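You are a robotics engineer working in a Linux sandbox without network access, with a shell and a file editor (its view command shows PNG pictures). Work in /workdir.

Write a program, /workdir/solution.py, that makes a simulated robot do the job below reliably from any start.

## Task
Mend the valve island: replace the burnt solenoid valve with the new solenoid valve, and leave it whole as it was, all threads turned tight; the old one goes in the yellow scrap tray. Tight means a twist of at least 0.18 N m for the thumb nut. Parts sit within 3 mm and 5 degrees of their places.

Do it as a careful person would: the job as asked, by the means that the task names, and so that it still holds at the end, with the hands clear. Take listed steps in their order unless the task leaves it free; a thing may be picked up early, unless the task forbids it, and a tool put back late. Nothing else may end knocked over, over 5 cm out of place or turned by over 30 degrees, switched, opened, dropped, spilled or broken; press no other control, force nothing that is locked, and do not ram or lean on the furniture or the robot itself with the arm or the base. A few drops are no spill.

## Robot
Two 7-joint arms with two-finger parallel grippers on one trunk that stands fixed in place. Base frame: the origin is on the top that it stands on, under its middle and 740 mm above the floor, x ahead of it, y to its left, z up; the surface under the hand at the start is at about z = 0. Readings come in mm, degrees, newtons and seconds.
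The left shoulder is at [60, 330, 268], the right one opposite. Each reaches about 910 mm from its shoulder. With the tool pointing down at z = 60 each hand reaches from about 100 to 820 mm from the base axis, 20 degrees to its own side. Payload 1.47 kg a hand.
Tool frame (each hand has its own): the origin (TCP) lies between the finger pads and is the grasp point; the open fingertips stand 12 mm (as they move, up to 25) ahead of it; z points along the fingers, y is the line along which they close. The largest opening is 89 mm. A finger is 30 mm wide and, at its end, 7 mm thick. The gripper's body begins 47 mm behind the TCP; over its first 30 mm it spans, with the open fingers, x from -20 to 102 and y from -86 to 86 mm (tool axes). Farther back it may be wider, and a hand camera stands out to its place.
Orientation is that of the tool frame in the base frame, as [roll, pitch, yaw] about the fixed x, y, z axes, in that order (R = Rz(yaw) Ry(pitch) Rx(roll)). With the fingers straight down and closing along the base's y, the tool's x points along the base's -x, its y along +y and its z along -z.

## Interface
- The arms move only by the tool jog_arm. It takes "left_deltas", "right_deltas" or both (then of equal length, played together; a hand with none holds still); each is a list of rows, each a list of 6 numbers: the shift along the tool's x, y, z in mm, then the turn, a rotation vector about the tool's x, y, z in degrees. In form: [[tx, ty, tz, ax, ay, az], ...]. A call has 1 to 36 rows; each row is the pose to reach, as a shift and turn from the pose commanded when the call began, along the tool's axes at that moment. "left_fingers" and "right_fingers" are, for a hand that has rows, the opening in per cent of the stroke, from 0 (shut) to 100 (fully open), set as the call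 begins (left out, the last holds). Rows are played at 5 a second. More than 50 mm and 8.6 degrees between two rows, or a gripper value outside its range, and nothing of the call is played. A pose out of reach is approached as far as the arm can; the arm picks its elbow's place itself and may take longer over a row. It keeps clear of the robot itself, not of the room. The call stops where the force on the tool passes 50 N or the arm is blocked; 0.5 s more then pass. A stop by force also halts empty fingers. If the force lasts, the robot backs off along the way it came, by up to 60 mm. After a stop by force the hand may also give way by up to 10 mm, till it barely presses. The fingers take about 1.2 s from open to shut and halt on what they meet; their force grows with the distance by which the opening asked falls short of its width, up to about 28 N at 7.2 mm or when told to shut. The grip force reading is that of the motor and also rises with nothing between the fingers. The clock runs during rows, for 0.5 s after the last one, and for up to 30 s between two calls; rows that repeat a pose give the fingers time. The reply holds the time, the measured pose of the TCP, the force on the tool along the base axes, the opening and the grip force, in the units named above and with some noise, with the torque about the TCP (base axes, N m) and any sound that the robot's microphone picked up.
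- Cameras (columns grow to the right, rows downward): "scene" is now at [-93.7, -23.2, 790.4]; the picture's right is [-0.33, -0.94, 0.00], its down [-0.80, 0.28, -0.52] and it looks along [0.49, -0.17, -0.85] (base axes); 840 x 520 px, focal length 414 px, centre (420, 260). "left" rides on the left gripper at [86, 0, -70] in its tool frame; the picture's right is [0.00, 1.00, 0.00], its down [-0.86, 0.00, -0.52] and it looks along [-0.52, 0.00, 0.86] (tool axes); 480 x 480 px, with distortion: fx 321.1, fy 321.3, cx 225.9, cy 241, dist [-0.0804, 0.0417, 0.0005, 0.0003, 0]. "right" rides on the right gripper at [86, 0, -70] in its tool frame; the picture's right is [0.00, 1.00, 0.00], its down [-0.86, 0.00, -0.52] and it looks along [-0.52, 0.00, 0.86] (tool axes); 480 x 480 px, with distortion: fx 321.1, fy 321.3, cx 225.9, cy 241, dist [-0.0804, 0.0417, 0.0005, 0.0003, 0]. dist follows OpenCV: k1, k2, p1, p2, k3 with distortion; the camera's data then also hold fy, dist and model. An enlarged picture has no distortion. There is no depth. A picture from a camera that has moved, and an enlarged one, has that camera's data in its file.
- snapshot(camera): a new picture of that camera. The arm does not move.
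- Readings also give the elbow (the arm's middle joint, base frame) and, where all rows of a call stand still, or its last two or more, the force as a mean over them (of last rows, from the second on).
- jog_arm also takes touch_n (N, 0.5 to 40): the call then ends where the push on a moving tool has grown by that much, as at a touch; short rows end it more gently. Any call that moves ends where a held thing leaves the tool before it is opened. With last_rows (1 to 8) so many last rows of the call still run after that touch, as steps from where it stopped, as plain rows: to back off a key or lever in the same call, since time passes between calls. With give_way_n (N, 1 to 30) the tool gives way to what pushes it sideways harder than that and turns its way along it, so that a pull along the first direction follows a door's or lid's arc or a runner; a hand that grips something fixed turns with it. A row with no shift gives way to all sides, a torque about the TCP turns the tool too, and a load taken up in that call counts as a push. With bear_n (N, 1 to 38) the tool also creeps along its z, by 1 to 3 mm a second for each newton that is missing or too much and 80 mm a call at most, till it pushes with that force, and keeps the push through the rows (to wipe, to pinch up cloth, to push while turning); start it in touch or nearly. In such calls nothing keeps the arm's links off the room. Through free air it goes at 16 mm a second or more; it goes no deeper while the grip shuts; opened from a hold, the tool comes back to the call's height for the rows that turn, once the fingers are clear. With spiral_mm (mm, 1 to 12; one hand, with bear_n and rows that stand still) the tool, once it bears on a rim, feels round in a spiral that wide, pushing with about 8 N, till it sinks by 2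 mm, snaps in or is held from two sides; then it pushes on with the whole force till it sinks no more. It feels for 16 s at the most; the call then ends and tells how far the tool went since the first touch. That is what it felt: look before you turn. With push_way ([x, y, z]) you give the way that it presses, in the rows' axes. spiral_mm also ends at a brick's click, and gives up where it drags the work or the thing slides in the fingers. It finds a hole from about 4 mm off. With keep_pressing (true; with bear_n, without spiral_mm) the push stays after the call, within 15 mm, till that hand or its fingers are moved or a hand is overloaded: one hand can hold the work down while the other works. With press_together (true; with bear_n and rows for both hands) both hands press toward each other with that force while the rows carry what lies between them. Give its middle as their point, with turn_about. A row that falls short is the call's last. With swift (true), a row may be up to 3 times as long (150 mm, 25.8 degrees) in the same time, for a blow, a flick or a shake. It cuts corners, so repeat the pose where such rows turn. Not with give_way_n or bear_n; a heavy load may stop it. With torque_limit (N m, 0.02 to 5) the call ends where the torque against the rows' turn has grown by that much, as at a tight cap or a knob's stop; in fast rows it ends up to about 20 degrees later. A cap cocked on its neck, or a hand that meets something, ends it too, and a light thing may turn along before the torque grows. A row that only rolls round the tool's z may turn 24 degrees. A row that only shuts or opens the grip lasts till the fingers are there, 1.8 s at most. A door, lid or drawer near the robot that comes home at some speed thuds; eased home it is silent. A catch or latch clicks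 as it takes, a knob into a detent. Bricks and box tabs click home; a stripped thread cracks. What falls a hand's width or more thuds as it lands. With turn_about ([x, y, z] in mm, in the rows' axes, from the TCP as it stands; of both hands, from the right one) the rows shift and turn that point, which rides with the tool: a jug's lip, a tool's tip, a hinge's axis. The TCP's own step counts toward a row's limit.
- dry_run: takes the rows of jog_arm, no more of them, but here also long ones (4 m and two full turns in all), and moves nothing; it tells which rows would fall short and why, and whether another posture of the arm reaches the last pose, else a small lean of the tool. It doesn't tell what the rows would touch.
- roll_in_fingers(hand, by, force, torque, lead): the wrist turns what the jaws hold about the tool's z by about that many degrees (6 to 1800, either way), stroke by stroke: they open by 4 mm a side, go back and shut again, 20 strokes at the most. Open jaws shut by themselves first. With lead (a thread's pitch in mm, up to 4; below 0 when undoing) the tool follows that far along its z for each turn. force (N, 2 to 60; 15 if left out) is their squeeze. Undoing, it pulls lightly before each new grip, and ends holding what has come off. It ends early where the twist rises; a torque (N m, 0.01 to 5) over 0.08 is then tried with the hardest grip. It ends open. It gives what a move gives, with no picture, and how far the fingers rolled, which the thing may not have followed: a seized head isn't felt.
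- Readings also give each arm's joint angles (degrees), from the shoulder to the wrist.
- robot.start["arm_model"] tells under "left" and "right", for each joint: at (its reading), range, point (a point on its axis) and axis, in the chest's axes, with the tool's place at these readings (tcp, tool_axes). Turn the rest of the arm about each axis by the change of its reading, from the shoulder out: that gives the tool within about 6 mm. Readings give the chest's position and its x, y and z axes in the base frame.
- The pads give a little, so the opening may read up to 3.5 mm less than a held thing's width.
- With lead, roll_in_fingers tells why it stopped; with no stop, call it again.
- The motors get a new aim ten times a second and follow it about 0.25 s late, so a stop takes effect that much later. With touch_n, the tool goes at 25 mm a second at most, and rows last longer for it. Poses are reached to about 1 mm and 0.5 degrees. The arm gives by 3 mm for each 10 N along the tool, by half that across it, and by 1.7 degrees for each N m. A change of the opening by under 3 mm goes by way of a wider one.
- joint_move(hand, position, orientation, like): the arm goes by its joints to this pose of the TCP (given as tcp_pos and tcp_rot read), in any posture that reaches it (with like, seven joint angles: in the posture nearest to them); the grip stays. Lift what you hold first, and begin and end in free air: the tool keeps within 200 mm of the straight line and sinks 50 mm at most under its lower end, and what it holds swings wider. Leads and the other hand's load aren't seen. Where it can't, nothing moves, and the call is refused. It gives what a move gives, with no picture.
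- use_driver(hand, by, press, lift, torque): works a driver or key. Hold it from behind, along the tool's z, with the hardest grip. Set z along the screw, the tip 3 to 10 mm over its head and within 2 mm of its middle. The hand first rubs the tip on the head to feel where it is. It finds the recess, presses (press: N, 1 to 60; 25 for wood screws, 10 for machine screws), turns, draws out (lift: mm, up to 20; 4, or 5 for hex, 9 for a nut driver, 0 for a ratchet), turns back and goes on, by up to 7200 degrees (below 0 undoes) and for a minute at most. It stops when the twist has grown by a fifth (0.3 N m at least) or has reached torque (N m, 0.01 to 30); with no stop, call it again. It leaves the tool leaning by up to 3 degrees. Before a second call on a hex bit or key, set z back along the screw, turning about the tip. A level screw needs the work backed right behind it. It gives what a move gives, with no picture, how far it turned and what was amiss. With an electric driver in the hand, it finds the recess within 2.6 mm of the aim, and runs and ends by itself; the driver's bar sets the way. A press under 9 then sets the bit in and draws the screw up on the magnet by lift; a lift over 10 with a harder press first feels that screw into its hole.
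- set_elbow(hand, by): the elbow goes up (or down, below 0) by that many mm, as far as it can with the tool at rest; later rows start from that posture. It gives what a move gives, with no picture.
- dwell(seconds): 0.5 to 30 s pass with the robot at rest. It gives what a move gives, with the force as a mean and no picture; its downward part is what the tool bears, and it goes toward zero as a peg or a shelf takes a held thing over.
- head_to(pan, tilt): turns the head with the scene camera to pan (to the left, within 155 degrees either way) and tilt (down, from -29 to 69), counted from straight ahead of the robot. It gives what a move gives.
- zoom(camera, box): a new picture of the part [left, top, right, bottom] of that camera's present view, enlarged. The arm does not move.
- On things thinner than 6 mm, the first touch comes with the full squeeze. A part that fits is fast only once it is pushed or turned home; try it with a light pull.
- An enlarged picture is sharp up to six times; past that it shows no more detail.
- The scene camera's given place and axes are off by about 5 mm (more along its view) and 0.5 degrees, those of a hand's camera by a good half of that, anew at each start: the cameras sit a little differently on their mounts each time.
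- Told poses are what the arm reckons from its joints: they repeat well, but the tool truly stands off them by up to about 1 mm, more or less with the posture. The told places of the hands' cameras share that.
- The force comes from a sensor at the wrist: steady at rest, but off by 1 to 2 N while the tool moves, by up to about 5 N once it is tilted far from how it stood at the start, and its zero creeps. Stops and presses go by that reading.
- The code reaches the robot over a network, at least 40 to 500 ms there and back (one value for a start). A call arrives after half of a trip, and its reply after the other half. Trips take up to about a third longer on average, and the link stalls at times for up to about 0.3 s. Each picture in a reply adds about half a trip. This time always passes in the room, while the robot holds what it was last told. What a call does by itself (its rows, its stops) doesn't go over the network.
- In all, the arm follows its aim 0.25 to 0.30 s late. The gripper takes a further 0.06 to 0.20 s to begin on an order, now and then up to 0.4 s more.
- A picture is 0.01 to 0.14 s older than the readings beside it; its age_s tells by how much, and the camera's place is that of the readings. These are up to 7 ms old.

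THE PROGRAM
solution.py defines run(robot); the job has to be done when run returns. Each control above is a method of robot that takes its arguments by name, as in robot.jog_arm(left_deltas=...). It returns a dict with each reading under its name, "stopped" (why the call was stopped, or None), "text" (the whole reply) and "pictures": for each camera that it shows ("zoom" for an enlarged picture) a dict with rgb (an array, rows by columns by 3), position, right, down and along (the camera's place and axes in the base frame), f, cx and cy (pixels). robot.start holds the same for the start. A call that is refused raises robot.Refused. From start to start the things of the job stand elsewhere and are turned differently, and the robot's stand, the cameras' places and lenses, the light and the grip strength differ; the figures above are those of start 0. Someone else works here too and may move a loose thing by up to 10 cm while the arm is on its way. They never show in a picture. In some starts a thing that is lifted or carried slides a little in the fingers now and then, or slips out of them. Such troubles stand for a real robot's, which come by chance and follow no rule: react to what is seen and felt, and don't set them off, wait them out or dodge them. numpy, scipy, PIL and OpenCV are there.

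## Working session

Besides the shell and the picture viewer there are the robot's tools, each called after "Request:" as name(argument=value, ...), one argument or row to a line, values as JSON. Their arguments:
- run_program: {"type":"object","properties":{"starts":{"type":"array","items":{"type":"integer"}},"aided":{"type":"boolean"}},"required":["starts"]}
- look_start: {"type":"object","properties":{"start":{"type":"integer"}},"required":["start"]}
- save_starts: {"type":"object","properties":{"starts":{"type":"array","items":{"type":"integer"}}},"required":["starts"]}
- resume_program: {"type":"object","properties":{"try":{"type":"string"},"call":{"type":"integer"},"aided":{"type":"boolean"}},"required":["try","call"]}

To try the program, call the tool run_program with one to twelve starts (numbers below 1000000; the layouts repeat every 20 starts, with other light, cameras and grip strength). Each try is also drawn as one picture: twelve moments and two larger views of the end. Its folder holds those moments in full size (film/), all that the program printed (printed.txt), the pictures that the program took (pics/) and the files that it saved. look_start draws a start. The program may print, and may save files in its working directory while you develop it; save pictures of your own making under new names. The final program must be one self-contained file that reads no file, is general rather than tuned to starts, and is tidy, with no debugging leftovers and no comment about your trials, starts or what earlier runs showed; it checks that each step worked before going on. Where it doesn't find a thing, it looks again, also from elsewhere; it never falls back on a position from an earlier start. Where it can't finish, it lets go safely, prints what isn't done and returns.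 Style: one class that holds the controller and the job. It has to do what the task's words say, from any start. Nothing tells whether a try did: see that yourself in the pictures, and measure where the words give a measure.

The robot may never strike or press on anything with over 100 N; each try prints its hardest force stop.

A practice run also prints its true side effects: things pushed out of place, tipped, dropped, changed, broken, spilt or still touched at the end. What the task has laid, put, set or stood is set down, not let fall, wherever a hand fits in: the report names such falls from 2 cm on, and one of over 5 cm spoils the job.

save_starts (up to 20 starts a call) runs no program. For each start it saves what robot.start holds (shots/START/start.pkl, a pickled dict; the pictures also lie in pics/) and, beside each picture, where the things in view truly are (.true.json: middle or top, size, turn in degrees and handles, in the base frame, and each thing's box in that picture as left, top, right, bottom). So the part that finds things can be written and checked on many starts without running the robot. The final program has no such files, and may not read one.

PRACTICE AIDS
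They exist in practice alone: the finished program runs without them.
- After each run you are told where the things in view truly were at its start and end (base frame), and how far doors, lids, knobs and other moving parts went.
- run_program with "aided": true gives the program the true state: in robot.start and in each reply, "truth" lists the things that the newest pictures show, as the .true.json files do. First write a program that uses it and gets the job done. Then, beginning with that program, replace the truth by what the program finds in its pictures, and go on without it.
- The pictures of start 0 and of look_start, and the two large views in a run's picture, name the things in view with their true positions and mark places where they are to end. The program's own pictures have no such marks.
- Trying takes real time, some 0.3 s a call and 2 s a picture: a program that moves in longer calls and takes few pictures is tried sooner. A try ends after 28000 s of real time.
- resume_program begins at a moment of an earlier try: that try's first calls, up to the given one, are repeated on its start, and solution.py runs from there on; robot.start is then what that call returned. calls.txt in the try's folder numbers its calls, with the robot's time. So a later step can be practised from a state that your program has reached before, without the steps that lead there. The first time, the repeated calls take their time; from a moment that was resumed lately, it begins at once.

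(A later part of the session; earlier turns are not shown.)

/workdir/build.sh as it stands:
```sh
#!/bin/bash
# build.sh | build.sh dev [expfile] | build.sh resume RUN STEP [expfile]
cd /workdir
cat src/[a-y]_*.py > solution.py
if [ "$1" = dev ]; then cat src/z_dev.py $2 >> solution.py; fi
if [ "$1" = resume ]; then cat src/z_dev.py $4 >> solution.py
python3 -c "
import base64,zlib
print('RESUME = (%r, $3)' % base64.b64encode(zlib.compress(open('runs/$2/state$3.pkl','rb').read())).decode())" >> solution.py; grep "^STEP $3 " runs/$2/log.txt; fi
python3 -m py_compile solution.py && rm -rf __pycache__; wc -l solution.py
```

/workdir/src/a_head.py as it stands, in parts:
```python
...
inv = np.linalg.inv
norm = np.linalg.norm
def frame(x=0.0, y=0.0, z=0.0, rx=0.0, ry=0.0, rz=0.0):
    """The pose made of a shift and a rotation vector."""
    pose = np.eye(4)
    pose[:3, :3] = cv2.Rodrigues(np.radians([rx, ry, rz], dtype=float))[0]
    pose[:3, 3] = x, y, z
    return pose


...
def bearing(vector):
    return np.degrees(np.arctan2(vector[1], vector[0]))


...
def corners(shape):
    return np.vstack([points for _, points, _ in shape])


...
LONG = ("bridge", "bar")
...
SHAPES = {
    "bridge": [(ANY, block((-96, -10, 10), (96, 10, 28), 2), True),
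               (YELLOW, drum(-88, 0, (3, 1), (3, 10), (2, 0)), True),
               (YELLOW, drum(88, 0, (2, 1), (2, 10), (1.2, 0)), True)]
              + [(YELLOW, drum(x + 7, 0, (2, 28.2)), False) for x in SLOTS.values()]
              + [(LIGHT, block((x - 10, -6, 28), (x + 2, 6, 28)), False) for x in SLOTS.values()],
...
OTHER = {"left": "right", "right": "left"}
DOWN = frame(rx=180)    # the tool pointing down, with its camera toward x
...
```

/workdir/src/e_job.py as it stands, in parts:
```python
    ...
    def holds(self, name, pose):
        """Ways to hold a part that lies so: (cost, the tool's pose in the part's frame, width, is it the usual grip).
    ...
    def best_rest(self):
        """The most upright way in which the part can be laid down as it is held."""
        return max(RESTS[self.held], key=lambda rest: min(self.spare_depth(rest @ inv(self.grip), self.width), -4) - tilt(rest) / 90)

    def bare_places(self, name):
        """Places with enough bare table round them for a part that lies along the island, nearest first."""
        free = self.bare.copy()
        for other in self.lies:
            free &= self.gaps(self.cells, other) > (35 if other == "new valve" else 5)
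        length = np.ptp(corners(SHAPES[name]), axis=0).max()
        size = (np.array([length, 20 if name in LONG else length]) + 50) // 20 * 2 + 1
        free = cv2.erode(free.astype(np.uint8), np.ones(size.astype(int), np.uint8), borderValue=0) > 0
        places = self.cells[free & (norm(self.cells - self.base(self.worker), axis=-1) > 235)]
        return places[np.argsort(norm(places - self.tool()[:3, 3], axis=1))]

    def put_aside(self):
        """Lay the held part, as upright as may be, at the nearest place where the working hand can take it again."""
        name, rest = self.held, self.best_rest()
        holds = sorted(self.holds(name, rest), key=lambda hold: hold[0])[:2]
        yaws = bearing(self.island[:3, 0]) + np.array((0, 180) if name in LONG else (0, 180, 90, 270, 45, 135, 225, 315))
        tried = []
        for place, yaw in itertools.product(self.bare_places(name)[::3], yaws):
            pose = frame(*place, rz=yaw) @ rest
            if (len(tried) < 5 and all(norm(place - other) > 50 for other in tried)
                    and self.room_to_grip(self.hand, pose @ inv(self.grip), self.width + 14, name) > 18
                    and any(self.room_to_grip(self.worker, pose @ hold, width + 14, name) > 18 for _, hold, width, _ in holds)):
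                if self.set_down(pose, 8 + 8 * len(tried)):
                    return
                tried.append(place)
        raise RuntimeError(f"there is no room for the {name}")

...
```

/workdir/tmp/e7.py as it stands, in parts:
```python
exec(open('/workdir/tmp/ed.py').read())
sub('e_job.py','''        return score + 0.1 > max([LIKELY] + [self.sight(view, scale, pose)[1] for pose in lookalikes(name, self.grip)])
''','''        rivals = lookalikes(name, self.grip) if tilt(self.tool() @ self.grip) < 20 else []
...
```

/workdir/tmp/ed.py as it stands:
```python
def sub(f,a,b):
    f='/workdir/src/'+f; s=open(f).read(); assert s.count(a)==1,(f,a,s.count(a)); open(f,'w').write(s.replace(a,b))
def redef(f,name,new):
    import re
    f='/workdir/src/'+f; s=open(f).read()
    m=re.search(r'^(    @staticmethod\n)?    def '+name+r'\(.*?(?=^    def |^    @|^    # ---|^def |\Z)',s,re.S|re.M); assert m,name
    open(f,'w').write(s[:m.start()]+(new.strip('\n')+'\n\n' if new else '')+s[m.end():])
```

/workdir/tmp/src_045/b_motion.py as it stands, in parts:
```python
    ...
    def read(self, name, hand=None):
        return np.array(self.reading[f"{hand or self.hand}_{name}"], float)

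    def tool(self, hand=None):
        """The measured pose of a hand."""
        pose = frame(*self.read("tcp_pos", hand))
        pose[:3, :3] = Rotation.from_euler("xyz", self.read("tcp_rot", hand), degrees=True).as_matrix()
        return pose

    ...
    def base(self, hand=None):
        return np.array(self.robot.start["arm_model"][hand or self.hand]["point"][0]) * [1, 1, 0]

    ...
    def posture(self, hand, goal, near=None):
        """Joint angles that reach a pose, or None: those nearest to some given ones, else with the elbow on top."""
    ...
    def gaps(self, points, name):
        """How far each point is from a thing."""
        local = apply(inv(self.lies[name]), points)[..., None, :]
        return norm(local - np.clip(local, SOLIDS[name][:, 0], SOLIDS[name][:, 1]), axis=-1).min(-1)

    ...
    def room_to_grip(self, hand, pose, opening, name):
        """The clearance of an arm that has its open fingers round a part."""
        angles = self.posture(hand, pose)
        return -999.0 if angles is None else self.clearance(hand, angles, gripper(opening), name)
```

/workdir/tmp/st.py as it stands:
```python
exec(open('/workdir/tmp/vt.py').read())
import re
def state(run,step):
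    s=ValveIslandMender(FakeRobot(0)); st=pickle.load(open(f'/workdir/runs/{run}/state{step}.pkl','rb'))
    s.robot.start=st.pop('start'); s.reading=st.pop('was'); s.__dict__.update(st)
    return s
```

```bash
cd /workdir && ./build.sh && cp solution.py tmp/final_049.py && diff tmp/final_037.py solution.py | grep '^>' | cut -c3- | grep -nE '"""|#' ; awk 'length>128' solution.py | wc -l; python3 -m pyflakes solution.py 2>&1 | head; grep -nE "open\(|pickle|truth|import " solution.py
```

```text
1524 solution.py
1:SOLIDS["holder"] = np.array([((-300, -23, 0), (-240, 67, 16))])    # in the island's frame
3:TIGHT, FIRM = 0.25, 0.45    # the twists (N m) that a nut has to withstand, and that it is given at most
4:        """The likeliest poses of a resting shape: one of its coloured marks is laid on a patch of that hue.
7:        """
24:        """A view with the colours wiped out wherever it shows another thing than this one."""
35:        """The likeliest poses of a thing in a view, but the wrong ones.
38:        """
59:        """From above, go down round a part and grip it. Tells whether it is held as meant."""
66:        """The fingers centre a part, but along their faces it stays where it was. Tells whether a picture agrees."""
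72:        """Let the held part down onto whatever is under it, ready to be let go. Returns its pose there."""
78:        """After so many mishaps in a row: lay the part aside if it is still held and comes free, else let it be.
87:        """Let go of the part in its seat, and look whether it lies there."""
97:        """Set the held nut on its stud and turn it down till it is tight.
100:        """
2
python3.13: No module named pyflakes
7:import heapq
8:import itertools
10:import cv2
11:import numpy as np
12:from scipy.optimize import least_squares
13:from scipy.spatial.transform import Rotation
```

Request:
run_program(
  starts=[400,401,402,403,404,406,407,408,409,410],
  aided=false,
)

```text
start 400: the program ran to its end; ended at 991 s after 389 calls; force stops 0; side effects: none; picture: runs/049_start400/film.png
truly, at the start (base frame, mm): clamp bar middle [310.0, -143.0, 69.0], turned -45.0 degrees; solenoid valve middle [273.0, -89.0, 50.0], turned -45.0 degrees; solenoid valve middle [296.0, -112.0, 50.0], turned -45.0 degrees; solenoid valve middle [318.0, -134.0, 50.0], turned -45.0 degrees; new solenoid valve middle [271.0, 51.0, 25.0], turned -10.0 degrees; solenoid valve middle [363.0, -180.0, 50.0], turned -45.0 degrees; thumb nut middle [231.0, -64.0, 72.0], turned -45.0 degrees; thumb nut middle [389.0, -222.0, 72.0], turned -45.0 degrees; contact bridge middle [330.0, -122.0, 78.0], turned -45.0 degrees; burnt solenoid valve middle [341.0, -157.0, 50.0], turned -45.0 degrees; yellow scrap tray top [537.0, -340.0, 4.0], turned -45.0 degrees; leaflet middle [485.0, 79.0, 133.0], turned -44.0 degrees; scrap tray middle [537.0, -340.0, 15.0], turned -45.0 degrees
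truly, at the end (base frame, mm): clamp bar middle [310.0, -142.0, 69.0], turned -45.0 degrees; solenoid valve middle [273.0, -89.0, 50.0], turned -45.0 degrees; solenoid valve middle [296.0, -112.0, 50.0], turned -45.0 degrees; solenoid valve middle [318.0, -134.0, 50.0], turned -45.0 degrees; new solenoid valve middle [341.0, -157.0, 50.0], turned -45.0 degrees; solenoid valve middle [363.0, -180.0, 50.0], turned -45.0 degrees; thumb nut middle [231.0, -64.0, 72.0], turned -60.0 degrees; thumb nut middle [389.0, -222.0, 72.0], turned -16.0 degrees; contact bridge middle [330.0, -123.0, 78.0], turned -45.0 degrees; burnt solenoid valve middle [537.0, -339.0, 29.0], turned 135.0 degrees; yellow scrap tray top [537.0, -340.0, 4.0], turned -45.0 degrees; leaflet middle [485.0, 79.0, 133.0], turned -44.0 degrees; valve holder middle [134.0, 64.0, 8.0], turned -45.0 degrees; scrap tray middle [537.0, -340.0, 15.0], turned -45.0 degrees
Done: look round
Done: take the contact bridge off
Done: take the nut at A off
Done: take the nut at E off
Done: take the clamp bar off
Done: find the burnt valve
Done: put the burnt valve in the tray
The new valve slipped out of the fingers.
Done: plug the new valve in
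Done: lay the clamp bar on
Done: tighten the nut at A
Done: tighten the nut at E
Done: plug the contact bridge on

start 401: the program ran to its end; ended at 678 s after 293 calls; force stops 0; side effects: none; picture: runs/049_start401/film.png
truly, at the start (base frame, mm): clamp bar middle [345.0, -178.0, 69.0], turned -45.0 degrees; solenoid valve middle [308.0, -125.0, 50.0], turned -45.0 degrees; solenoid valve middle [331.0, -147.0, 50.0], turned -45.0 degrees; solenoid valve middle [354.0, -170.0, 50.0], turned -45.0 degrees; new solenoid valve middle [267.0, 17.0, 25.0], turned -132.0 degrees; solenoid valve middle [399.0, -215.0, 50.0], turned -45.0 degrees; thumb nut middle [266.0, -99.0, 72.0], turned -45.0 degrees; thumb nut middle [424.0, -257.0, 72.0], turned -45.0 degrees; contact bridge middle [366.0, -158.0, 78.0], turned -45.0 degrees; burnt solenoid valve middle [376.0, -192.0, 50.0], turned -45.0 degrees; yellow scrap tray top [573.0, -375.0, 4.0], turned -45.0 degrees; leaflet middle [488.0, 59.0, 133.0], turned -40.0 degrees; valve holder middle [170.0, 28.0, 8.0], turned -45.0 degrees; scrap tray middle [573.0, -375.0, 15.0], turned -45.0 degrees
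truly, at the end (base frame, mm): clamp bar middle [346.0, -177.0, 69.0], turned -45.0 degrees; solenoid valve middle [308.0, -125.0, 50.0], turned -45.0 degrees; solenoid valve middle [331.0, -147.0, 50.0], turned -45.0 degrees; solenoid valve middle [354.0, -170.0, 50.0], turned -45.0 degrees; new solenoid valve middle [376.0, -192.0, 50.0], turned -45.0 degrees; solenoid valve middle [399.0, -215.0, 50.0], turned -45.0 degrees; thumb nut middle [266.0, -99.0, 72.0], turned -57.0 degrees; thumb nut middle [424.0, -257.0, 72.0], turned 27.0 degrees; contact bridge middle [366.0, -158.0, 79.0], turned -45.0 degrees; burnt solenoid valve middle [573.0, -375.0, 29.0], turned 135.0 degrees; yellow scrap tray top [573.0, -375.0, 4.0], turned -45.0 degrees; leaflet middle [488.0, 59.0, 133.0], turned -40.0 degrees; valve holder middle [170.0, 28.0, 8.0], turned -45.0 degrees; scrap tray middle [573.0, -375.0, 15.0], turned -45.0 degrees
Done: look round
Done: take the contact bridge off
Done: take the nut at A off
Done: take the nut at E off
Done: take the clamp bar off
Done: find the burnt valve
Done: put the burnt valve in the tray
Done: plug the new valve in
Done: lay the clamp bar on
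Done: tighten the nut at A
Done: tighten the nut at E
Done: plug the contact bridge on

start 402: the program ran to its end; ended at 810 s after 340 calls; force stops 0; side effects: none; picture: runs/049_start402/film.png
truly, at the start (base frame, mm): clamp bar middle [274.0, -108.0, 69.0], turned -45.0 degrees; solenoid valve middle [238.0, -54.0, 50.0], turned -45.0 degrees; solenoid valve middle [260.0, -76.0, 50.0], turned -45.0 degrees; solenoid valve middle [283.0, -99.0, 50.0], turned -45.0 degrees; new solenoid valve middle [259.0, 80.0, 25.0], turned -108.0 degrees; solenoid valve middle [328.0, -144.0, 50.0], turned -45.0 degrees; thumb nut middle [195.0, -28.0, 72.0], turned -45.0 degrees; thumb nut middle [354.0, -187.0, 72.0], turned -45.0 degrees; contact bridge middle [295.0, -87.0, 78.0], turned -45.0 degrees; burnt solenoid valve middle [305.0, -122.0, 50.0], turned -45.0 degrees; yellow scrap tray top [502.0, -304.0, 4.0], turned -45.0 degrees; leaflet middle [490.0, 61.0, 133.0], turned -43.0 degrees; scrap tray middle [502.0, -304.0, 15.0], turned -45.0 degrees; valve holder middle [99.0, 99.0, 8.0], turned -45.0 degrees
truly, at the end (base frame, mm): clamp bar middle [275.0, -107.0, 69.0], turned -45.0 degrees; solenoid valve middle [238.0, -54.0, 50.0], turned -45.0 degrees; solenoid valve middle [260.0, -76.0, 50.0], turned -45.0 degrees; solenoid valve middle [283.0, -99.0, 50.0], turned -45.0 degrees; new solenoid valve middle [306.0, -122.0, 50.0], turned -45.0 degrees; solenoid valve middle [328.0, -144.0, 50.0], turned -45.0 degrees; thumb nut middle [195.0, -28.0, 72.0], turned -76.0 degrees; thumb nut middle [354.0, -187.0, 72.0], turned -72.0 degrees; contact bridge middle [295.0, -87.0, 79.0], turned -45.0 degrees; burnt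 solenoid valve middle [503.0, -305.0, 29.0], turned 135.0 degrees; yellow scrap tray top [502.0, -304.0, 4.0], turned -45.0 degrees; leaflet middle [490.0, 61.0, 133.0], turned -43.0 degrees; valve holder middle [99.0, 99.0, 8.0], turned -45.0 degrees; scrap tray middle [502.0, -304.0, 15.0], turned -45.0 degrees
Done: look round
Done: take the contact bridge off
Done: take the nut at A off
Done: take the nut at E off
Done: take the clamp bar off
Done: find the burnt valve
Done: put the burnt valve in the tray
Done: plug the new valve in
Done: lay the clamp bar on
Done: tighten the nut at A
Done: tighten the nut at E
Done: plug the contact bridge on

start 403: the program ran to its end; ended at 416 s after 187 calls; force stops 0; side effects: none; picture: runs/049_start403/film.png
truly, at the start (base frame, mm): clamp bar middle [345.0, -108.0, 69.0], turned -45.0 degrees; solenoid valve middle [308.0, -54.0, 50.0], turned -45.0 degrees; solenoid valve middle [331.0, -76.0, 50.0], turned -45.0 degrees; solenoid valve middle [354.0, -99.0, 50.0], turned -45.0 degrees; new solenoid valve middle [266.0, -138.0, 25.0], turned -43.0 degrees; solenoid valve middle [399.0, -144.0, 50.0], turned -45.0 degrees; thumb nut middle [266.0, -28.0, 72.0], turned -45.0 degrees; thumb nut middle [424.0, -187.0, 72.0], turned -45.0 degrees; contact bridge middle [366.0, -87.0, 78.0], turned -45.0 degrees; burnt solenoid valve middle [376.0, -122.0, 50.0], turned -45.0 degrees; yellow scrap tray top [573.0, -304.0, 4.0], turned -45.0 degrees; leaflet middle [593.0, 10.0, 133.0], turned -43.0 degrees; scrap tray middle [573.0, -304.0, 15.0], turned -45.0 degrees; valve holder middle [170.0, 99.0, 8.0], turned -45.0 degrees
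truly, at the end (base frame, mm): clamp bar middle [368.0, -36.0, 70.0], turned -165.0 degrees; solenoid valve middle [308.0, -53.0, 50.0], turned -45.0 degrees; solenoid valve middle [331.0, -76.0, 50.0], turned -45.0 degrees; solenoid valve middle [354.0, -99.0, 50.0], turned -45.0 degrees; new solenoid valve middle [286.0, -163.0, 10.0], turned -2.0 degrees; solenoid valve middle [399.0, -144.0, 50.0], turned -45.0 degrees; thumb nut middle [197.0, -58.0, 8.0], turned -40.0 degrees; thumb nut middle [472.0, -249.0, 8.0], turned 160.0 degrees; contact bridge middle [385.0, -263.0, 10.0], turned -48.0 degrees; burnt solenoid valve middle [376.0, -122.0, 50.0], turned -45.0 degrees; yellow scrap tray top [573.0, -304.0, 4.0], turned -45.0 degrees; leaflet middle [594.0, 11.0, 133.0], turned -43.0 degrees; valve holder middle [170.0, 99.0, 8.0], turned -45.0 degrees; scrap tray middle [573.0, -304.0, 15.0], turned -45.0 degrees
Done: look round
Done: take the contact bridge off
Done: take the nut at A off
Done: take the nut at E off
The bar slipped out of the fingers.
The bar slipped out of the fingers.
Stopped: there is no room for the bar. Not done: take the clamp bar off; find the burnt valve; put the burnt valve in the tray; plug the new valve in; lay the clamp bar on; tighten the nut at A; tighten the nut at E; plug the contact bridge on.
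there is no room for the bar

start 404: the program ran to its end; ended at 626 s after 295 calls; force stops 0; side effects: none; picture: runs/049_start404/film.png
truly, at the start (base frame, mm): clamp bar middle [345.0, -178.0, 69.0], turned -45.0 degrees; solenoid valve middle [308.0, -125.0, 50.0], turned -45.0 degrees; solenoid valve middle [331.0, -147.0, 50.0], turned -45.0 degrees; solenoid valve middle [354.0, -170.0, 50.0], turned -45.0 degrees; new solenoid valve middle [221.0, 115.0, 25.0], turned -151.0 degrees; solenoid valve middle [399.0, -215.0, 50.0], turned -45.0 degrees; thumb nut middle [266.0, -99.0, 72.0], turned -45.0 degrees; thumb nut middle [424.0, -257.0, 72.0], turned -45.0 degrees; contact bridge middle [366.0, -158.0, 78.0], turned -45.0 degrees; burnt solenoid valve middle [376.0, -192.0, 50.0], turned -45.0 degrees; yellow scrap tray top [573.0, -375.0, 4.0], turned -45.0 degrees; leaflet middle [498.0, 44.0, 133.0], turned -46.0 degrees; scrap tray middle [573.0, -375.0, 15.0], turned -45.0 degrees; valve holder middle [170.0, 28.0, 8.0], turned -45.0 degrees
truly, at the end (base frame, mm): clamp bar middle [346.0, -177.0, 69.0], turned -45.0 degrees; solenoid valve middle [308.0, -125.0, 50.0], turned -45.0 degrees; solenoid valve middle [331.0, -147.0, 50.0], turned -45.0 degrees; solenoid valve middle [354.0, -170.0, 50.0], turned -45.0 degrees; new solenoid valve middle [376.0, -192.0, 50.0], turned -45.0 degrees; solenoid valve middle [399.0, -215.0, 50.0], turned -45.0 degrees; thumb nut middle [266.0, -99.0, 72.0], turned -60.0 degrees; thumb nut middle [424.0, -257.0, 72.0], turned 35.0 degrees; contact bridge middle [366.0, -158.0, 78.0], turned -45.0 degrees; burnt solenoid valve middle [573.0, -375.0, 29.0], turned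 135.0 degrees; yellow scrap tray top [573.0, -375.0, 4.0], turned -45.0 degrees; leaflet middle [498.0, 44.0, 133.0], turned -46.0 degrees; valve holder middle [170.0, 28.0, 8.0], turned -45.0 degrees; scrap tray middle [573.0, -375.0, 15.0], turned -45.0 degrees
Done: look round
Done: take the contact bridge off
Done: take the nut at A off
Done: take the nut at E off
Done: take the clamp bar off
Done: find the burnt valve
Done: put the burnt valve in the tray
Done: plug the new valve in
Done: lay the clamp bar on
Done: tighten the nut at A
Done: tighten the nut at E
Done: plug the contact bridge on

start 406: the program ran to its end; ended at 606 s after 293 calls; force stops 0; side effects: none; picture: runs/049_start406/film.png
truly, at the start (base frame, mm): clamp bar middle [345.0, -108.0, 69.0], turned -45.0 degrees; solenoid valve middle [308.0, -54.0, 50.0], turned -45.0 degrees; solenoid valve middle [331.0, -76.0, 50.0], turned -45.0 degrees; solenoid valve middle [354.0, -99.0, 50.0], turned -45.0 degrees; new solenoid valve middle [267.0, -149.0, 25.0], turned 14.0 degrees; solenoid valve middle [399.0, -144.0, 50.0], turned -45.0 degrees; thumb nut middle [266.0, -28.0, 72.0], turned -45.0 degrees; thumb nut middle [424.0, -187.0, 72.0], turned -45.0 degrees; contact bridge middle [366.0, -87.0, 78.0], turned -45.0 degrees; burnt solenoid valve middle [376.0, -122.0, 50.0], turned -45.0 degrees; yellow scrap tray top [573.0, -304.0, 4.0], turned -45.0 degrees; leaflet middle [533.0, 40.0, 133.0], turned -46.0 degrees; scrap tray middle [573.0, -304.0, 15.0], turned -45.0 degrees
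truly, at the end (base frame, mm): clamp bar middle [345.0, -107.0, 69.0], turned -45.0 degrees; solenoid valve middle [308.0, -54.0, 50.0], turned -45.0 degrees; solenoid valve middle [331.0, -76.0, 50.0], turned -45.0 degrees; solenoid valve middle [354.0, -99.0, 50.0], turned -45.0 degrees; new solenoid valve middle [376.0, -122.0, 50.0], turned -45.0 degrees; solenoid valve middle [399.0, -144.0, 50.0], turned -45.0 degrees; thumb nut middle [266.0, -28.0, 72.0], turned -57.0 degrees; thumb nut middle [424.0, -187.0, 72.0], turned -69.0 degrees; contact bridge middle [366.0, -87.0, 78.0], turned -45.0 degrees; burnt solenoid valve middle [573.0, -305.0, 29.0], turned -45.0 degrees; yellow scrap tray top [573.0, -304.0, 4.0], turned -45.0 degrees; leaflet middle [533.0, 40.0, 133.0], turned -46.0 degrees; valve holder middle [170.0, 99.0, 8.0], turned -45.0 degrees; scrap tray middle [573.0, -304.0, 15.0], turned -45.0 degrees
Done: look round
Done: take the contact bridge off
Done: take the nut at A off
Done: take the nut at E off
Done: take the clamp bar off
Done: find the burnt valve
Done: put the burnt valve in the tray
Done: plug the new valve in
Done: lay the clamp bar on
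Done: tighten the nut at A
Done: tighten the nut at E
Done: plug the contact bridge on

start 407: the program ran to its end; ended at 693 s after 298 calls; force stops 0; side effects: none; picture: runs/049_start407/film.png
truly, at the start (base frame, mm): clamp bar middle [368.0, -220.0, 69.0], turned -90.0 degrees; solenoid valve middle [380.0, -156.0, 50.0], turned -90.0 degrees; solenoid valve middle [380.0, -188.0, 50.0], turned -90.0 degrees; solenoid valve middle [380.0, -220.0, 50.0], turned -90.0 degrees; new solenoid valve middle [277.0, -83.0, 25.0], turned -32.0 degrees; solenoid valve middle [380.0, -284.0, 50.0], turned -90.0 degrees; thumb nut middle [368.0, -108.0, 72.0], turned -90.0 degrees; thumb nut middle [368.0, -332.0, 72.0], turned -90.0 degrees; contact bridge middle [397.0, -220.0, 78.0], turned -90.0 degrees; burnt solenoid valve middle [380.0, -252.0, 50.0], turned -90.0 degrees; yellow scrap tray top [390.0, -520.0, 4.0], turned -90.0 degrees; scrap tray middle [390.0, -520.0, 15.0], turned -90.0 degrees; valve holder middle [390.0, 50.0, 8.0], turned -90.0 degrees; leaflet middle [629.0, -117.0, 133.0], turned -98.0 degrees
truly, at the end (base frame, mm): clamp bar middle [368.0, -220.0, 69.0], turned -90.0 degrees; solenoid valve middle [380.0, -156.0, 50.0], turned -90.0 degrees; solenoid valve middle [380.0, -188.0, 50.0], turned -90.0 degrees; solenoid valve middle [380.0, -220.0, 50.0], turned -90.0 degrees; new solenoid valve middle [380.0, -252.0, 50.0], turned -90.0 degrees; solenoid valve middle [380.0, -284.0, 50.0], turned -90.0 degrees; thumb nut middle [368.0, -108.0, 72.0], turned 9.0 degrees; thumb nut middle [368.0, -332.0, 72.0], turned -101.0 degrees; contact bridge middle [397.0, -220.0, 79.0], turned -90.0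 degrees; burnt solenoid valve middle [390.0, -521.0, 29.0], turned 90.0 degrees; yellow scrap tray top [390.0, -520.0, 4.0], turned -90.0 degrees; leaflet middle [629.0, -117.0, 133.0], turned -98.0 degrees; valve holder middle [390.0, 50.0, 8.0], turned -90.0 degrees; scrap tray middle [390.0, -520.0, 15.0], turned -90.0 degrees
Done: look round
Done: take the contact bridge off
Done: take the nut at A off
Done: take the nut at E off
Done: take the clamp bar off
Done: find the burnt valve
Done: put the burnt valve in the tray
Done: plug the new valve in
Done: lay the clamp bar on
Done: tighten the nut at A
Done: tighten the nut at E
Done: plug the contact bridge on

start 408: the program ran to its end; ended at 791 s after 335 calls; force stops 0; side effects: none; picture: runs/049_start408/film.png
truly, at the start (base frame, mm): clamp bar middle [274.0, -108.0, 69.0], turned -45.0 degrees; solenoid valve middle [238.0, -54.0, 50.0], turned -45.0 degrees; solenoid valve middle [260.0, -76.0, 50.0], turned -45.0 degrees; solenoid valve middle [283.0, -99.0, 50.0], turned -45.0 degrees; new solenoid valve middle [222.0, 107.0, 25.0], turned 153.0 degrees; solenoid valve middle [328.0, -144.0, 50.0], turned -45.0 degrees; thumb nut middle [195.0, -28.0, 72.0], turned -45.0 degrees; thumb nut middle [354.0, -187.0, 72.0], turned -45.0 degrees; contact bridge middle [295.0, -87.0, 78.0], turned -45.0 degrees; burnt solenoid valve middle [305.0, -122.0, 50.0], turned -45.0 degrees; yellow scrap tray top [502.0, -304.0, 4.0], turned -45.0 degrees; leaflet middle [523.0, 9.0, 133.0], turned -49.0 degrees; scrap tray middle [502.0, -304.0, 15.0], turned -45.0 degrees; valve holder middle [99.0, 99.0, 8.0], turned -45.0 degrees
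truly, at the end (base frame, mm): clamp bar middle [275.0, -107.0, 69.0], turned -45.0 degrees; solenoid valve middle [238.0, -54.0, 50.0], turned -45.0 degrees; solenoid valve middle [260.0, -76.0, 50.0], turned -45.0 degrees; solenoid valve middle [283.0, -99.0, 50.0], turned -45.0 degrees; new solenoid valve middle [306.0, -122.0, 50.0], turned -45.0 degrees; solenoid valve middle [328.0, -144.0, 50.0], turned -45.0 degrees; thumb nut middle [195.0, -28.0, 72.0], turned -75.0 degrees; thumb nut middle [354.0, -187.0, 72.0], turned -118.0 degrees; contact bridge middle [295.0, -87.0, 79.0], turned -45.0 degrees; burnt solenoid valve middle [503.0, -305.0, 29.0], turned 134.0 degrees; yellow scrap tray top [502.0, -304.0, 4.0], turned -45.0 degrees; leaflet middle [523.0, 9.0, 133.0], turned -49.0 degrees; valve holder middle [99.0, 99.0, 8.0], turned -45.0 degrees; scrap tray middle [502.0, -304.0, 15.0], turned -45.0 degrees
Done: look round
Done: take the contact bridge off
Done: take the nut at A off
Done: take the nut at E off
Done: take the clamp bar off
Done: find the burnt valve
Done: put the burnt valve in the tray
Done: plug the new valve in
Done: lay the clamp bar on
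Done: tighten the nut at A
The nut at E slipped out of the fingers.
Done: tighten the nut at E
Done: plug the contact bridge on

start 409: the program ran to its end; ended at 809 s after 346 calls; force stops 0; side effects: none; picture: runs/049_start409/film.png
truly, at the start (base frame, mm): clamp bar middle [274.0, -108.0, 69.0], turned -45.0 degrees; solenoid valve middle [238.0, -54.0, 50.0], turned -45.0 degrees; solenoid valve middle [260.0, -76.0, 50.0], turned -45.0 degrees; solenoid valve middle [283.0, -99.0, 50.0], turned -45.0 degrees; new solenoid valve middle [35.0, 177.0, 25.0], turned 70.0 degrees; solenoid valve middle [328.0, -144.0, 50.0], turned -45.0 degrees; thumb nut middle [195.0, -28.0, 72.0], turned -45.0 degrees; thumb nut middle [354.0, -187.0, 72.0], turned -45.0 degrees; contact bridge middle [295.0, -87.0, 78.0], turned -45.0 degrees; burnt solenoid valve middle [305.0, -122.0, 50.0], turned -45.0 degrees; yellow scrap tray top [502.0, -304.0, 4.0], turned -45.0 degrees; leaflet middle [468.0, 69.0, 133.0], turned -41.0 degrees; scrap tray middle [502.0, -304.0, 15.0], turned -45.0 degrees; valve holder middle [99.0, 99.0, 8.0], turned -45.0 degrees
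truly, at the end (base frame, mm): clamp bar middle [275.0, -106.0, 69.0], turned -45.0 degrees; solenoid valve middle [238.0, -54.0, 50.0], turned -45.0 degrees; solenoid valve middle [260.0, -76.0, 50.0], turned -45.0 degrees; solenoid valve middle [283.0, -99.0, 50.0], turned -45.0 degrees; new solenoid valve middle [306.0, -122.0, 50.0], turned -45.0 degrees; solenoid valve middle [328.0, -144.0, 50.0], turned -45.0 degrees; thumb nut middle [195.0, -28.0, 72.0], turned -77.0 degrees; thumb nut middle [354.0, -187.0, 72.0], turned -71.0 degrees; contact bridge middle [295.0, -87.0, 79.0], turned -45.0 degrees; burnt solenoid valve middle [503.0, -304.0, 29.0], turned 135.0 degrees; yellow scrap tray top [502.0, -304.0, 4.0], turned -45.0 degrees; leaflet middle [468.0, 69.0, 133.0], turned -41.0 degrees; valve holder middle [99.0, 99.0, 8.0], turned -45.0 degrees; scrap tray middle [502.0, -304.0, 15.0], turned -45.0 degrees
Done: look round
Done: take the contact bridge off
Done: take the nut at A off
Done: take the nut at E off
Done: take the clamp bar off
Done: find the burnt valve
Done: put the burnt valve in the tray
Done: plug the new valve in
Done: lay the clamp bar on
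Done: tighten the nut at A
Done: tighten the nut at E
Done: plug the contact bridge on

start 410: the simulator could not run this start; take another
```

```bash
cd /workdir; cmp solution.py tmp/final_049.py && echo same; ls runs/049_start403 runs/049_start403/film | head -40; ls runs/049_start403/pics | tail -8; wc -l runs/049_start403/calls.txt; sed -n 118,190p runs/049_start403/calls.txt | cut -c1-150
```

```text
same
runs/049_start403:
calls.txt
film
film.png
pics
printed.txt
solution.py

runs/049_start403/film:
00_0s.png
01_24s.png
02_44s.png
03_69s.png
04_92s.png
05_125s.png
06_150s.png
07_189s.png
08_223s.png
09_282s.png
10_350s.png
11_416s.png
203_zoom.json
203_zoom.png
208_zoom.json
208_zoom.png
212_zoom.json
212_zoom.png
217_zoom.json
217_zoom.png
187 runs/049_start403/calls.txt
118 243.8 s jog_arm
119 247.0 s jog_arm
120 248.4 s jog_arm
121 248.4 s zoom
122 250.8 s jog_arm
123 251.8 s jog_arm
124 251.9 s zoom
125 253.8 s joint_move
126 255.0 s jog_arm
127 257.0 s jog_arm
128 258.8 s jog_arm
129 260.5 s joint_move
130 260.6 s zoom
131 261.8 s zoom
132 265.9 s joint_move
133 266.0 s zoom
134 268.9 s joint_move
135 269.0 s zoom
136 273.9 s joint_move
137 273.9 s zoom
138 281.8 s joint_move
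139 281.9 s zoom
140 293.8 s zoom
141 301.8 s joint_move
142 301.8 s zoom
143 304.8 s joint_move
144 304.8 s zoom
145 309.8 s joint_move
146 309.8 s zoom
147 330.9 s joint_move
148 330.9 s zoom
149 333.1 s jog_arm
150 336.3 s jog_arm
151 337.7 s jog_arm
152 337.8 s zoom
153 338.9 s jog_arm
154 340.4 s jog_arm
155 341.6 s jog_arm
156 343.8 s jog_arm
157 345.6 s jog_arm
158 347.6 s joint_move
159 347.6 s zoom
160 350.0 s zoom
161 353.2 s joint_move
162 353.2 s zoom
163 356.1 s joint_move
164 356.2 s zoom
165 361.0 s joint_move
166 361.1 s zoom
167 365.9 s joint_move
168 366.0 s zoom
169 368.3 s jog_arm
170 371.5 s jog_arm
171 372.9 s jog_arm
172 373.0 s zoom
173 374.1 s jog_arm
174 375.2 s jog_arm
175 378.2 s joint_move
176 378.3 s zoom
177 382.6 s joint_move
178 384.4 s jog_arm
179 387.3 s jog_arm
180 388.9 s jog_arm
181 389.0 s zoom
182 390.6 s jog_arm
183 391.8 s jog_arm
184 395.3 s joint_move
185 412.6 s jog_arm
186 414.1 s jog_arm
187 415.6 s jog_arm
```

View /workdir/runs/049_start403/film.png

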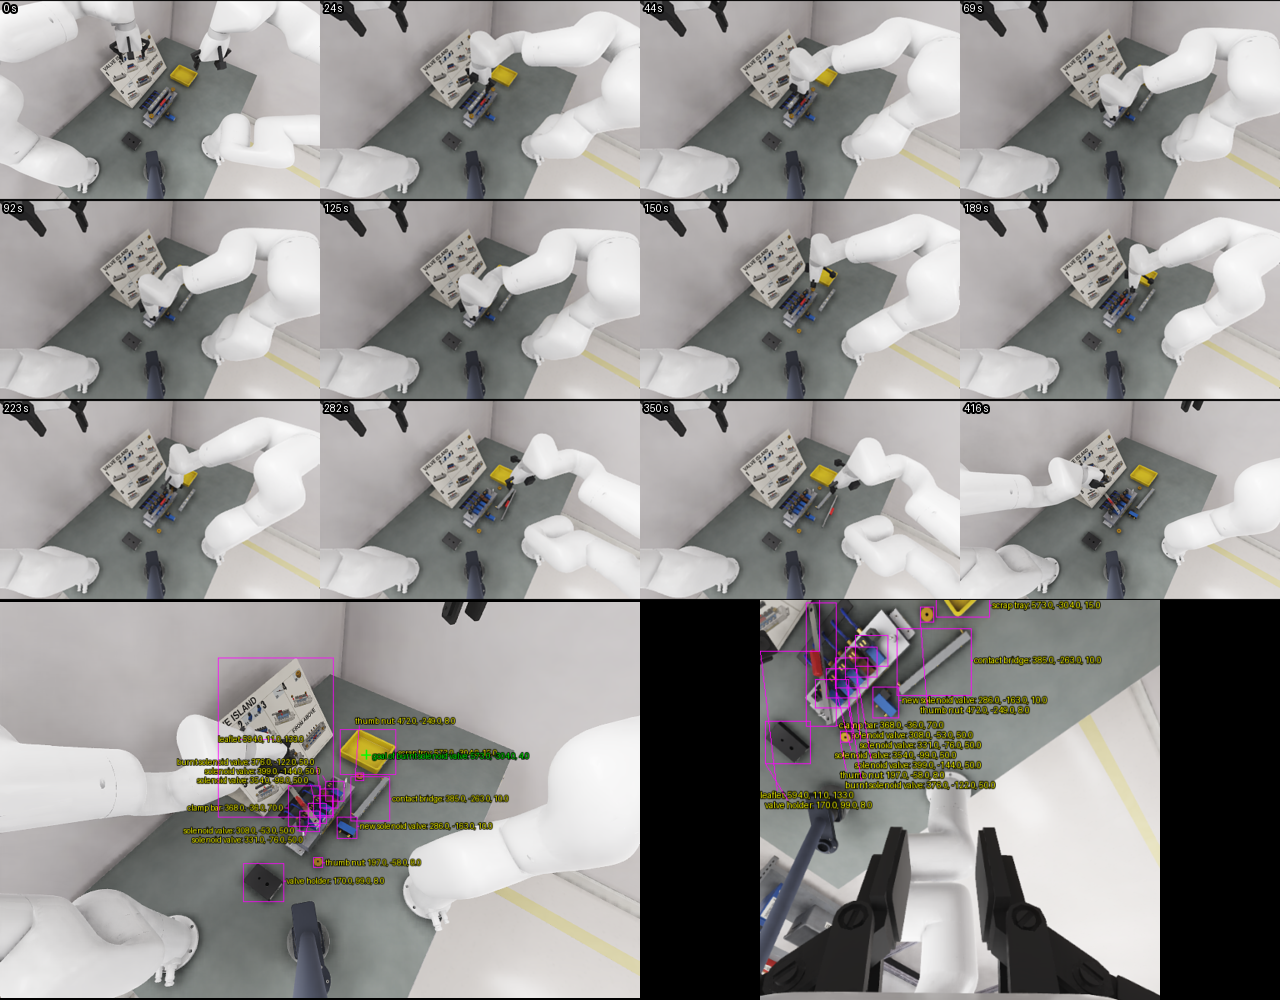

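```bash
cd /workdir && rm -rf tmp/src_049 && cp -r src tmp/src_049 && cat > tmp/e8.py <<'E'
exec(open('/workdir/tmp/ed.py').read())
redef('e_job.py','bare_places','''
    def bare_places(self, name):
        """Poses with enough bare table round them for a part, nearest first; a long part rather lies along the island."""
        free = self.bare.copy()
        for other in self.lies:
            free &= self.gaps(self.cells, other) > (35 if other == "new valve" else 5)
        length = np.ptp(corners(SHAPES[name]), axis=0).max()
        half = (np.array([length, 20 if name in LONG else length]) + 50) // 20 + 0.5
        around = np.mgrid[-15:16, -15:16].transpose(1, 2, 0)
        for turns in np.reshape((0, 180, 90, 270, 45, 225, 135, 315), (4 if name in LONG else 1, -1)):
            covered = np.all(np.abs(around @ frame(rz=turns[0])[:2, :2]) < half, axis=-1)
            roomy = cv2.erode(free.astype(np.uint8), covered.astype(np.uint8), borderValue=0) > 0
            places = self.cells[roomy & (norm(self.cells - self.base(self.worker), axis=-1) > 235)]
            places = places[np.argsort(norm(places - self.tool()[:3, 3], axis=1))]
            for place, turn in itertools.product(places[::3], turns):
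                yield frame(*place, rz=bearing(self.island[:3, 0]) + turn)
''')
sub('e_job.py','''        yaws = bearing(self.island[:3, 0]) + np.array((0, 180) if name in LONG else (0, 180, 90, 270, 45, 135, 225, 315))
        tried = []
        for place, yaw in itertools.product(self.bare_places(name)[::3], yaws):
            pose = frame(*place, rz=yaw) @ rest
            if (len(tried) < 5 and all(norm(place - other) > 50 for other in tried)
''','''        tried = []
        for place in self.bare_places(name):
            pose = place @ rest
            if (len(tried) < 5 and all(norm((place - other)[:2, 3]) > 50 for other in tried)
''')
E
python3 tmp/e8.py
cat > tmp/t46.py <<'E'
import os; os.environ['OMP_NUM_THREADS']=os.environ['OPENBLAS_NUM_THREADS']='1'
exec(open('/workdir/tmp/st.py').read())
import collections
runs={}
for f in sorted(glob.glob('/workdir/runs/0[34]*/state4.pkl')):
    r=f.split('/')[-2]; runs[int(r.split('start')[1])%20]=r
def prep(k):
    s=state(runs[k],4); s.lies['holder']=s.island; s.lies.pop('bar',None); s.hand=OTHER[s.worker]; s.held='bar'; s.width=16
    way=(s.robot.start[s.worker+'_tcp_pos']-s.base(s.worker))*[1,1,0]
    s.reading[s.worker+'_joint angles']=s.posture(s.worker,frame(*s.base(s.worker)+280*way/norm(way)+[0,0,590])@frame(rz=bearing(way))@DOWN)
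    return s
def one(k):
    s=prep(k); out=[]
    for grip in (inv(frame(55,0,2)@frame(z=25)@DOWN), inv(frame(55,0,3)@frame(ry=30)@frame(z=25)@DOWN), inv(frame(55,0,3)@frame(rz=180)@frame(ry=-15)@frame(z=25)@DOWN)):
        s.grip=grip; name='bar'; rest=s.best_rest(); holds=sorted(s.holds(name,rest),key=lambda h:h[0])[:2]; n=collections.Counter()
        for place in s.bare_places(name):
            if norm(place[:3,3]-s.base())>830: continue
            pose=place@rest
            if s.room_to_grip(s.hand,pose@inv(s.grip),s.width+14,name)>18 and any(s.room_to_grip(s.worker,pose@h,w+14,name)>18 for _,h,w,_ in holds):
                n[int(round(bearing((inv(s.island)@place)[:3,0])))%180]+=1
        out.append(dict(n))
    return k,runs[k],s.worker,out
if __name__=='__main__':
    from multiprocessing import Pool
    for r in Pool(2).imap(one,sorted(runs),1): print(r,flush=True)
E
timeout 560 python3 tmp/t46.py
```

```text
(0, '045_start500', 'right', [{}, {0: 13, 45: 1}, {0: 27, 135: 10}])
(1, '046_start501', 'right', [{45: 5}, {0: 8}, {0: 24, 45: 4, 135: 10}])
(2, '046_start502', 'right', [{}, {0: 14}, {0: 26, 135: 7}])
(3, '045_start503', 'right', [{0: 4, 90: 4, 45: 2, 135: 3}, {0: 34}, {0: 43, 90: 5, 135: 19}])
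(4, '046_start504', 'right', [{45: 3}, {0: 17}, {0: 27, 135: 12}])
(6, '046_start506', 'right', [{0: 2, 90: 5, 45: 6, 135: 3}, {0: 27}, {0: 41, 90: 6, 45: 2, 135: 20}])
(7, '045_start507', 'right', [{0: 182, 90: 183, 45: 80, 135: 307}, {0: 181, 90: 182, 45: 30, 135: 323}, {0: 80, 90: 53, 45: 16, 135: 275}])
(8, '046_start508', 'right', [{}, {0: 19}, {0: 30, 135: 4}])
(9, '046_start509', 'right', [{}, {0: 6}, {0: 14, 135: 6}])
(10, '046_start510', 'right', [{}, {0: 13}, {0: 25, 135: 9}])
(11, '046_start511', 'right', [{}, {0: 9}, {0: 22, 135: 7}])
(12, '045_start512', 'left', [{}, {0: 3, 135: 9}, {0: 3, 135: 1}])
(13, '032_start113', 'right', [{0: 11, 45: 3}, {0: 5, 45: 6}, {0: 18, 45: 7, 135: 10}])
(14, '041_start174', 'right', [{45: 3}, {0: 7, 45: 2}, {0: 25, 45: 5, 135: 12}])
(15, '033_start135', 'right', [{45: 3}, {0: 16, 45: 2}, {0: 34, 45: 4, 135: 12}])
(16, '034_start156', 'right', [{0: 11, 45: 12, 135: 1}, {0: 40}, {0: 60, 90: 4, 45: 7, 135: 28}])
(17, '043_start317', 'right', [{0: 5, 90: 6, 45: 17, 135: 2}, {0: 35, 90: 1}, {0: 63, 90: 11, 45: 7, 135: 31}])
(18, '036_start178', 'right', [{}, {0: 23}, {0: 40, 90: 5, 135: 16}])
(19, '032_start119', 'right', [{0: 1, 45: 5}, {0: 14}, {0: 28, 45: 4, 135: 12}])
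```

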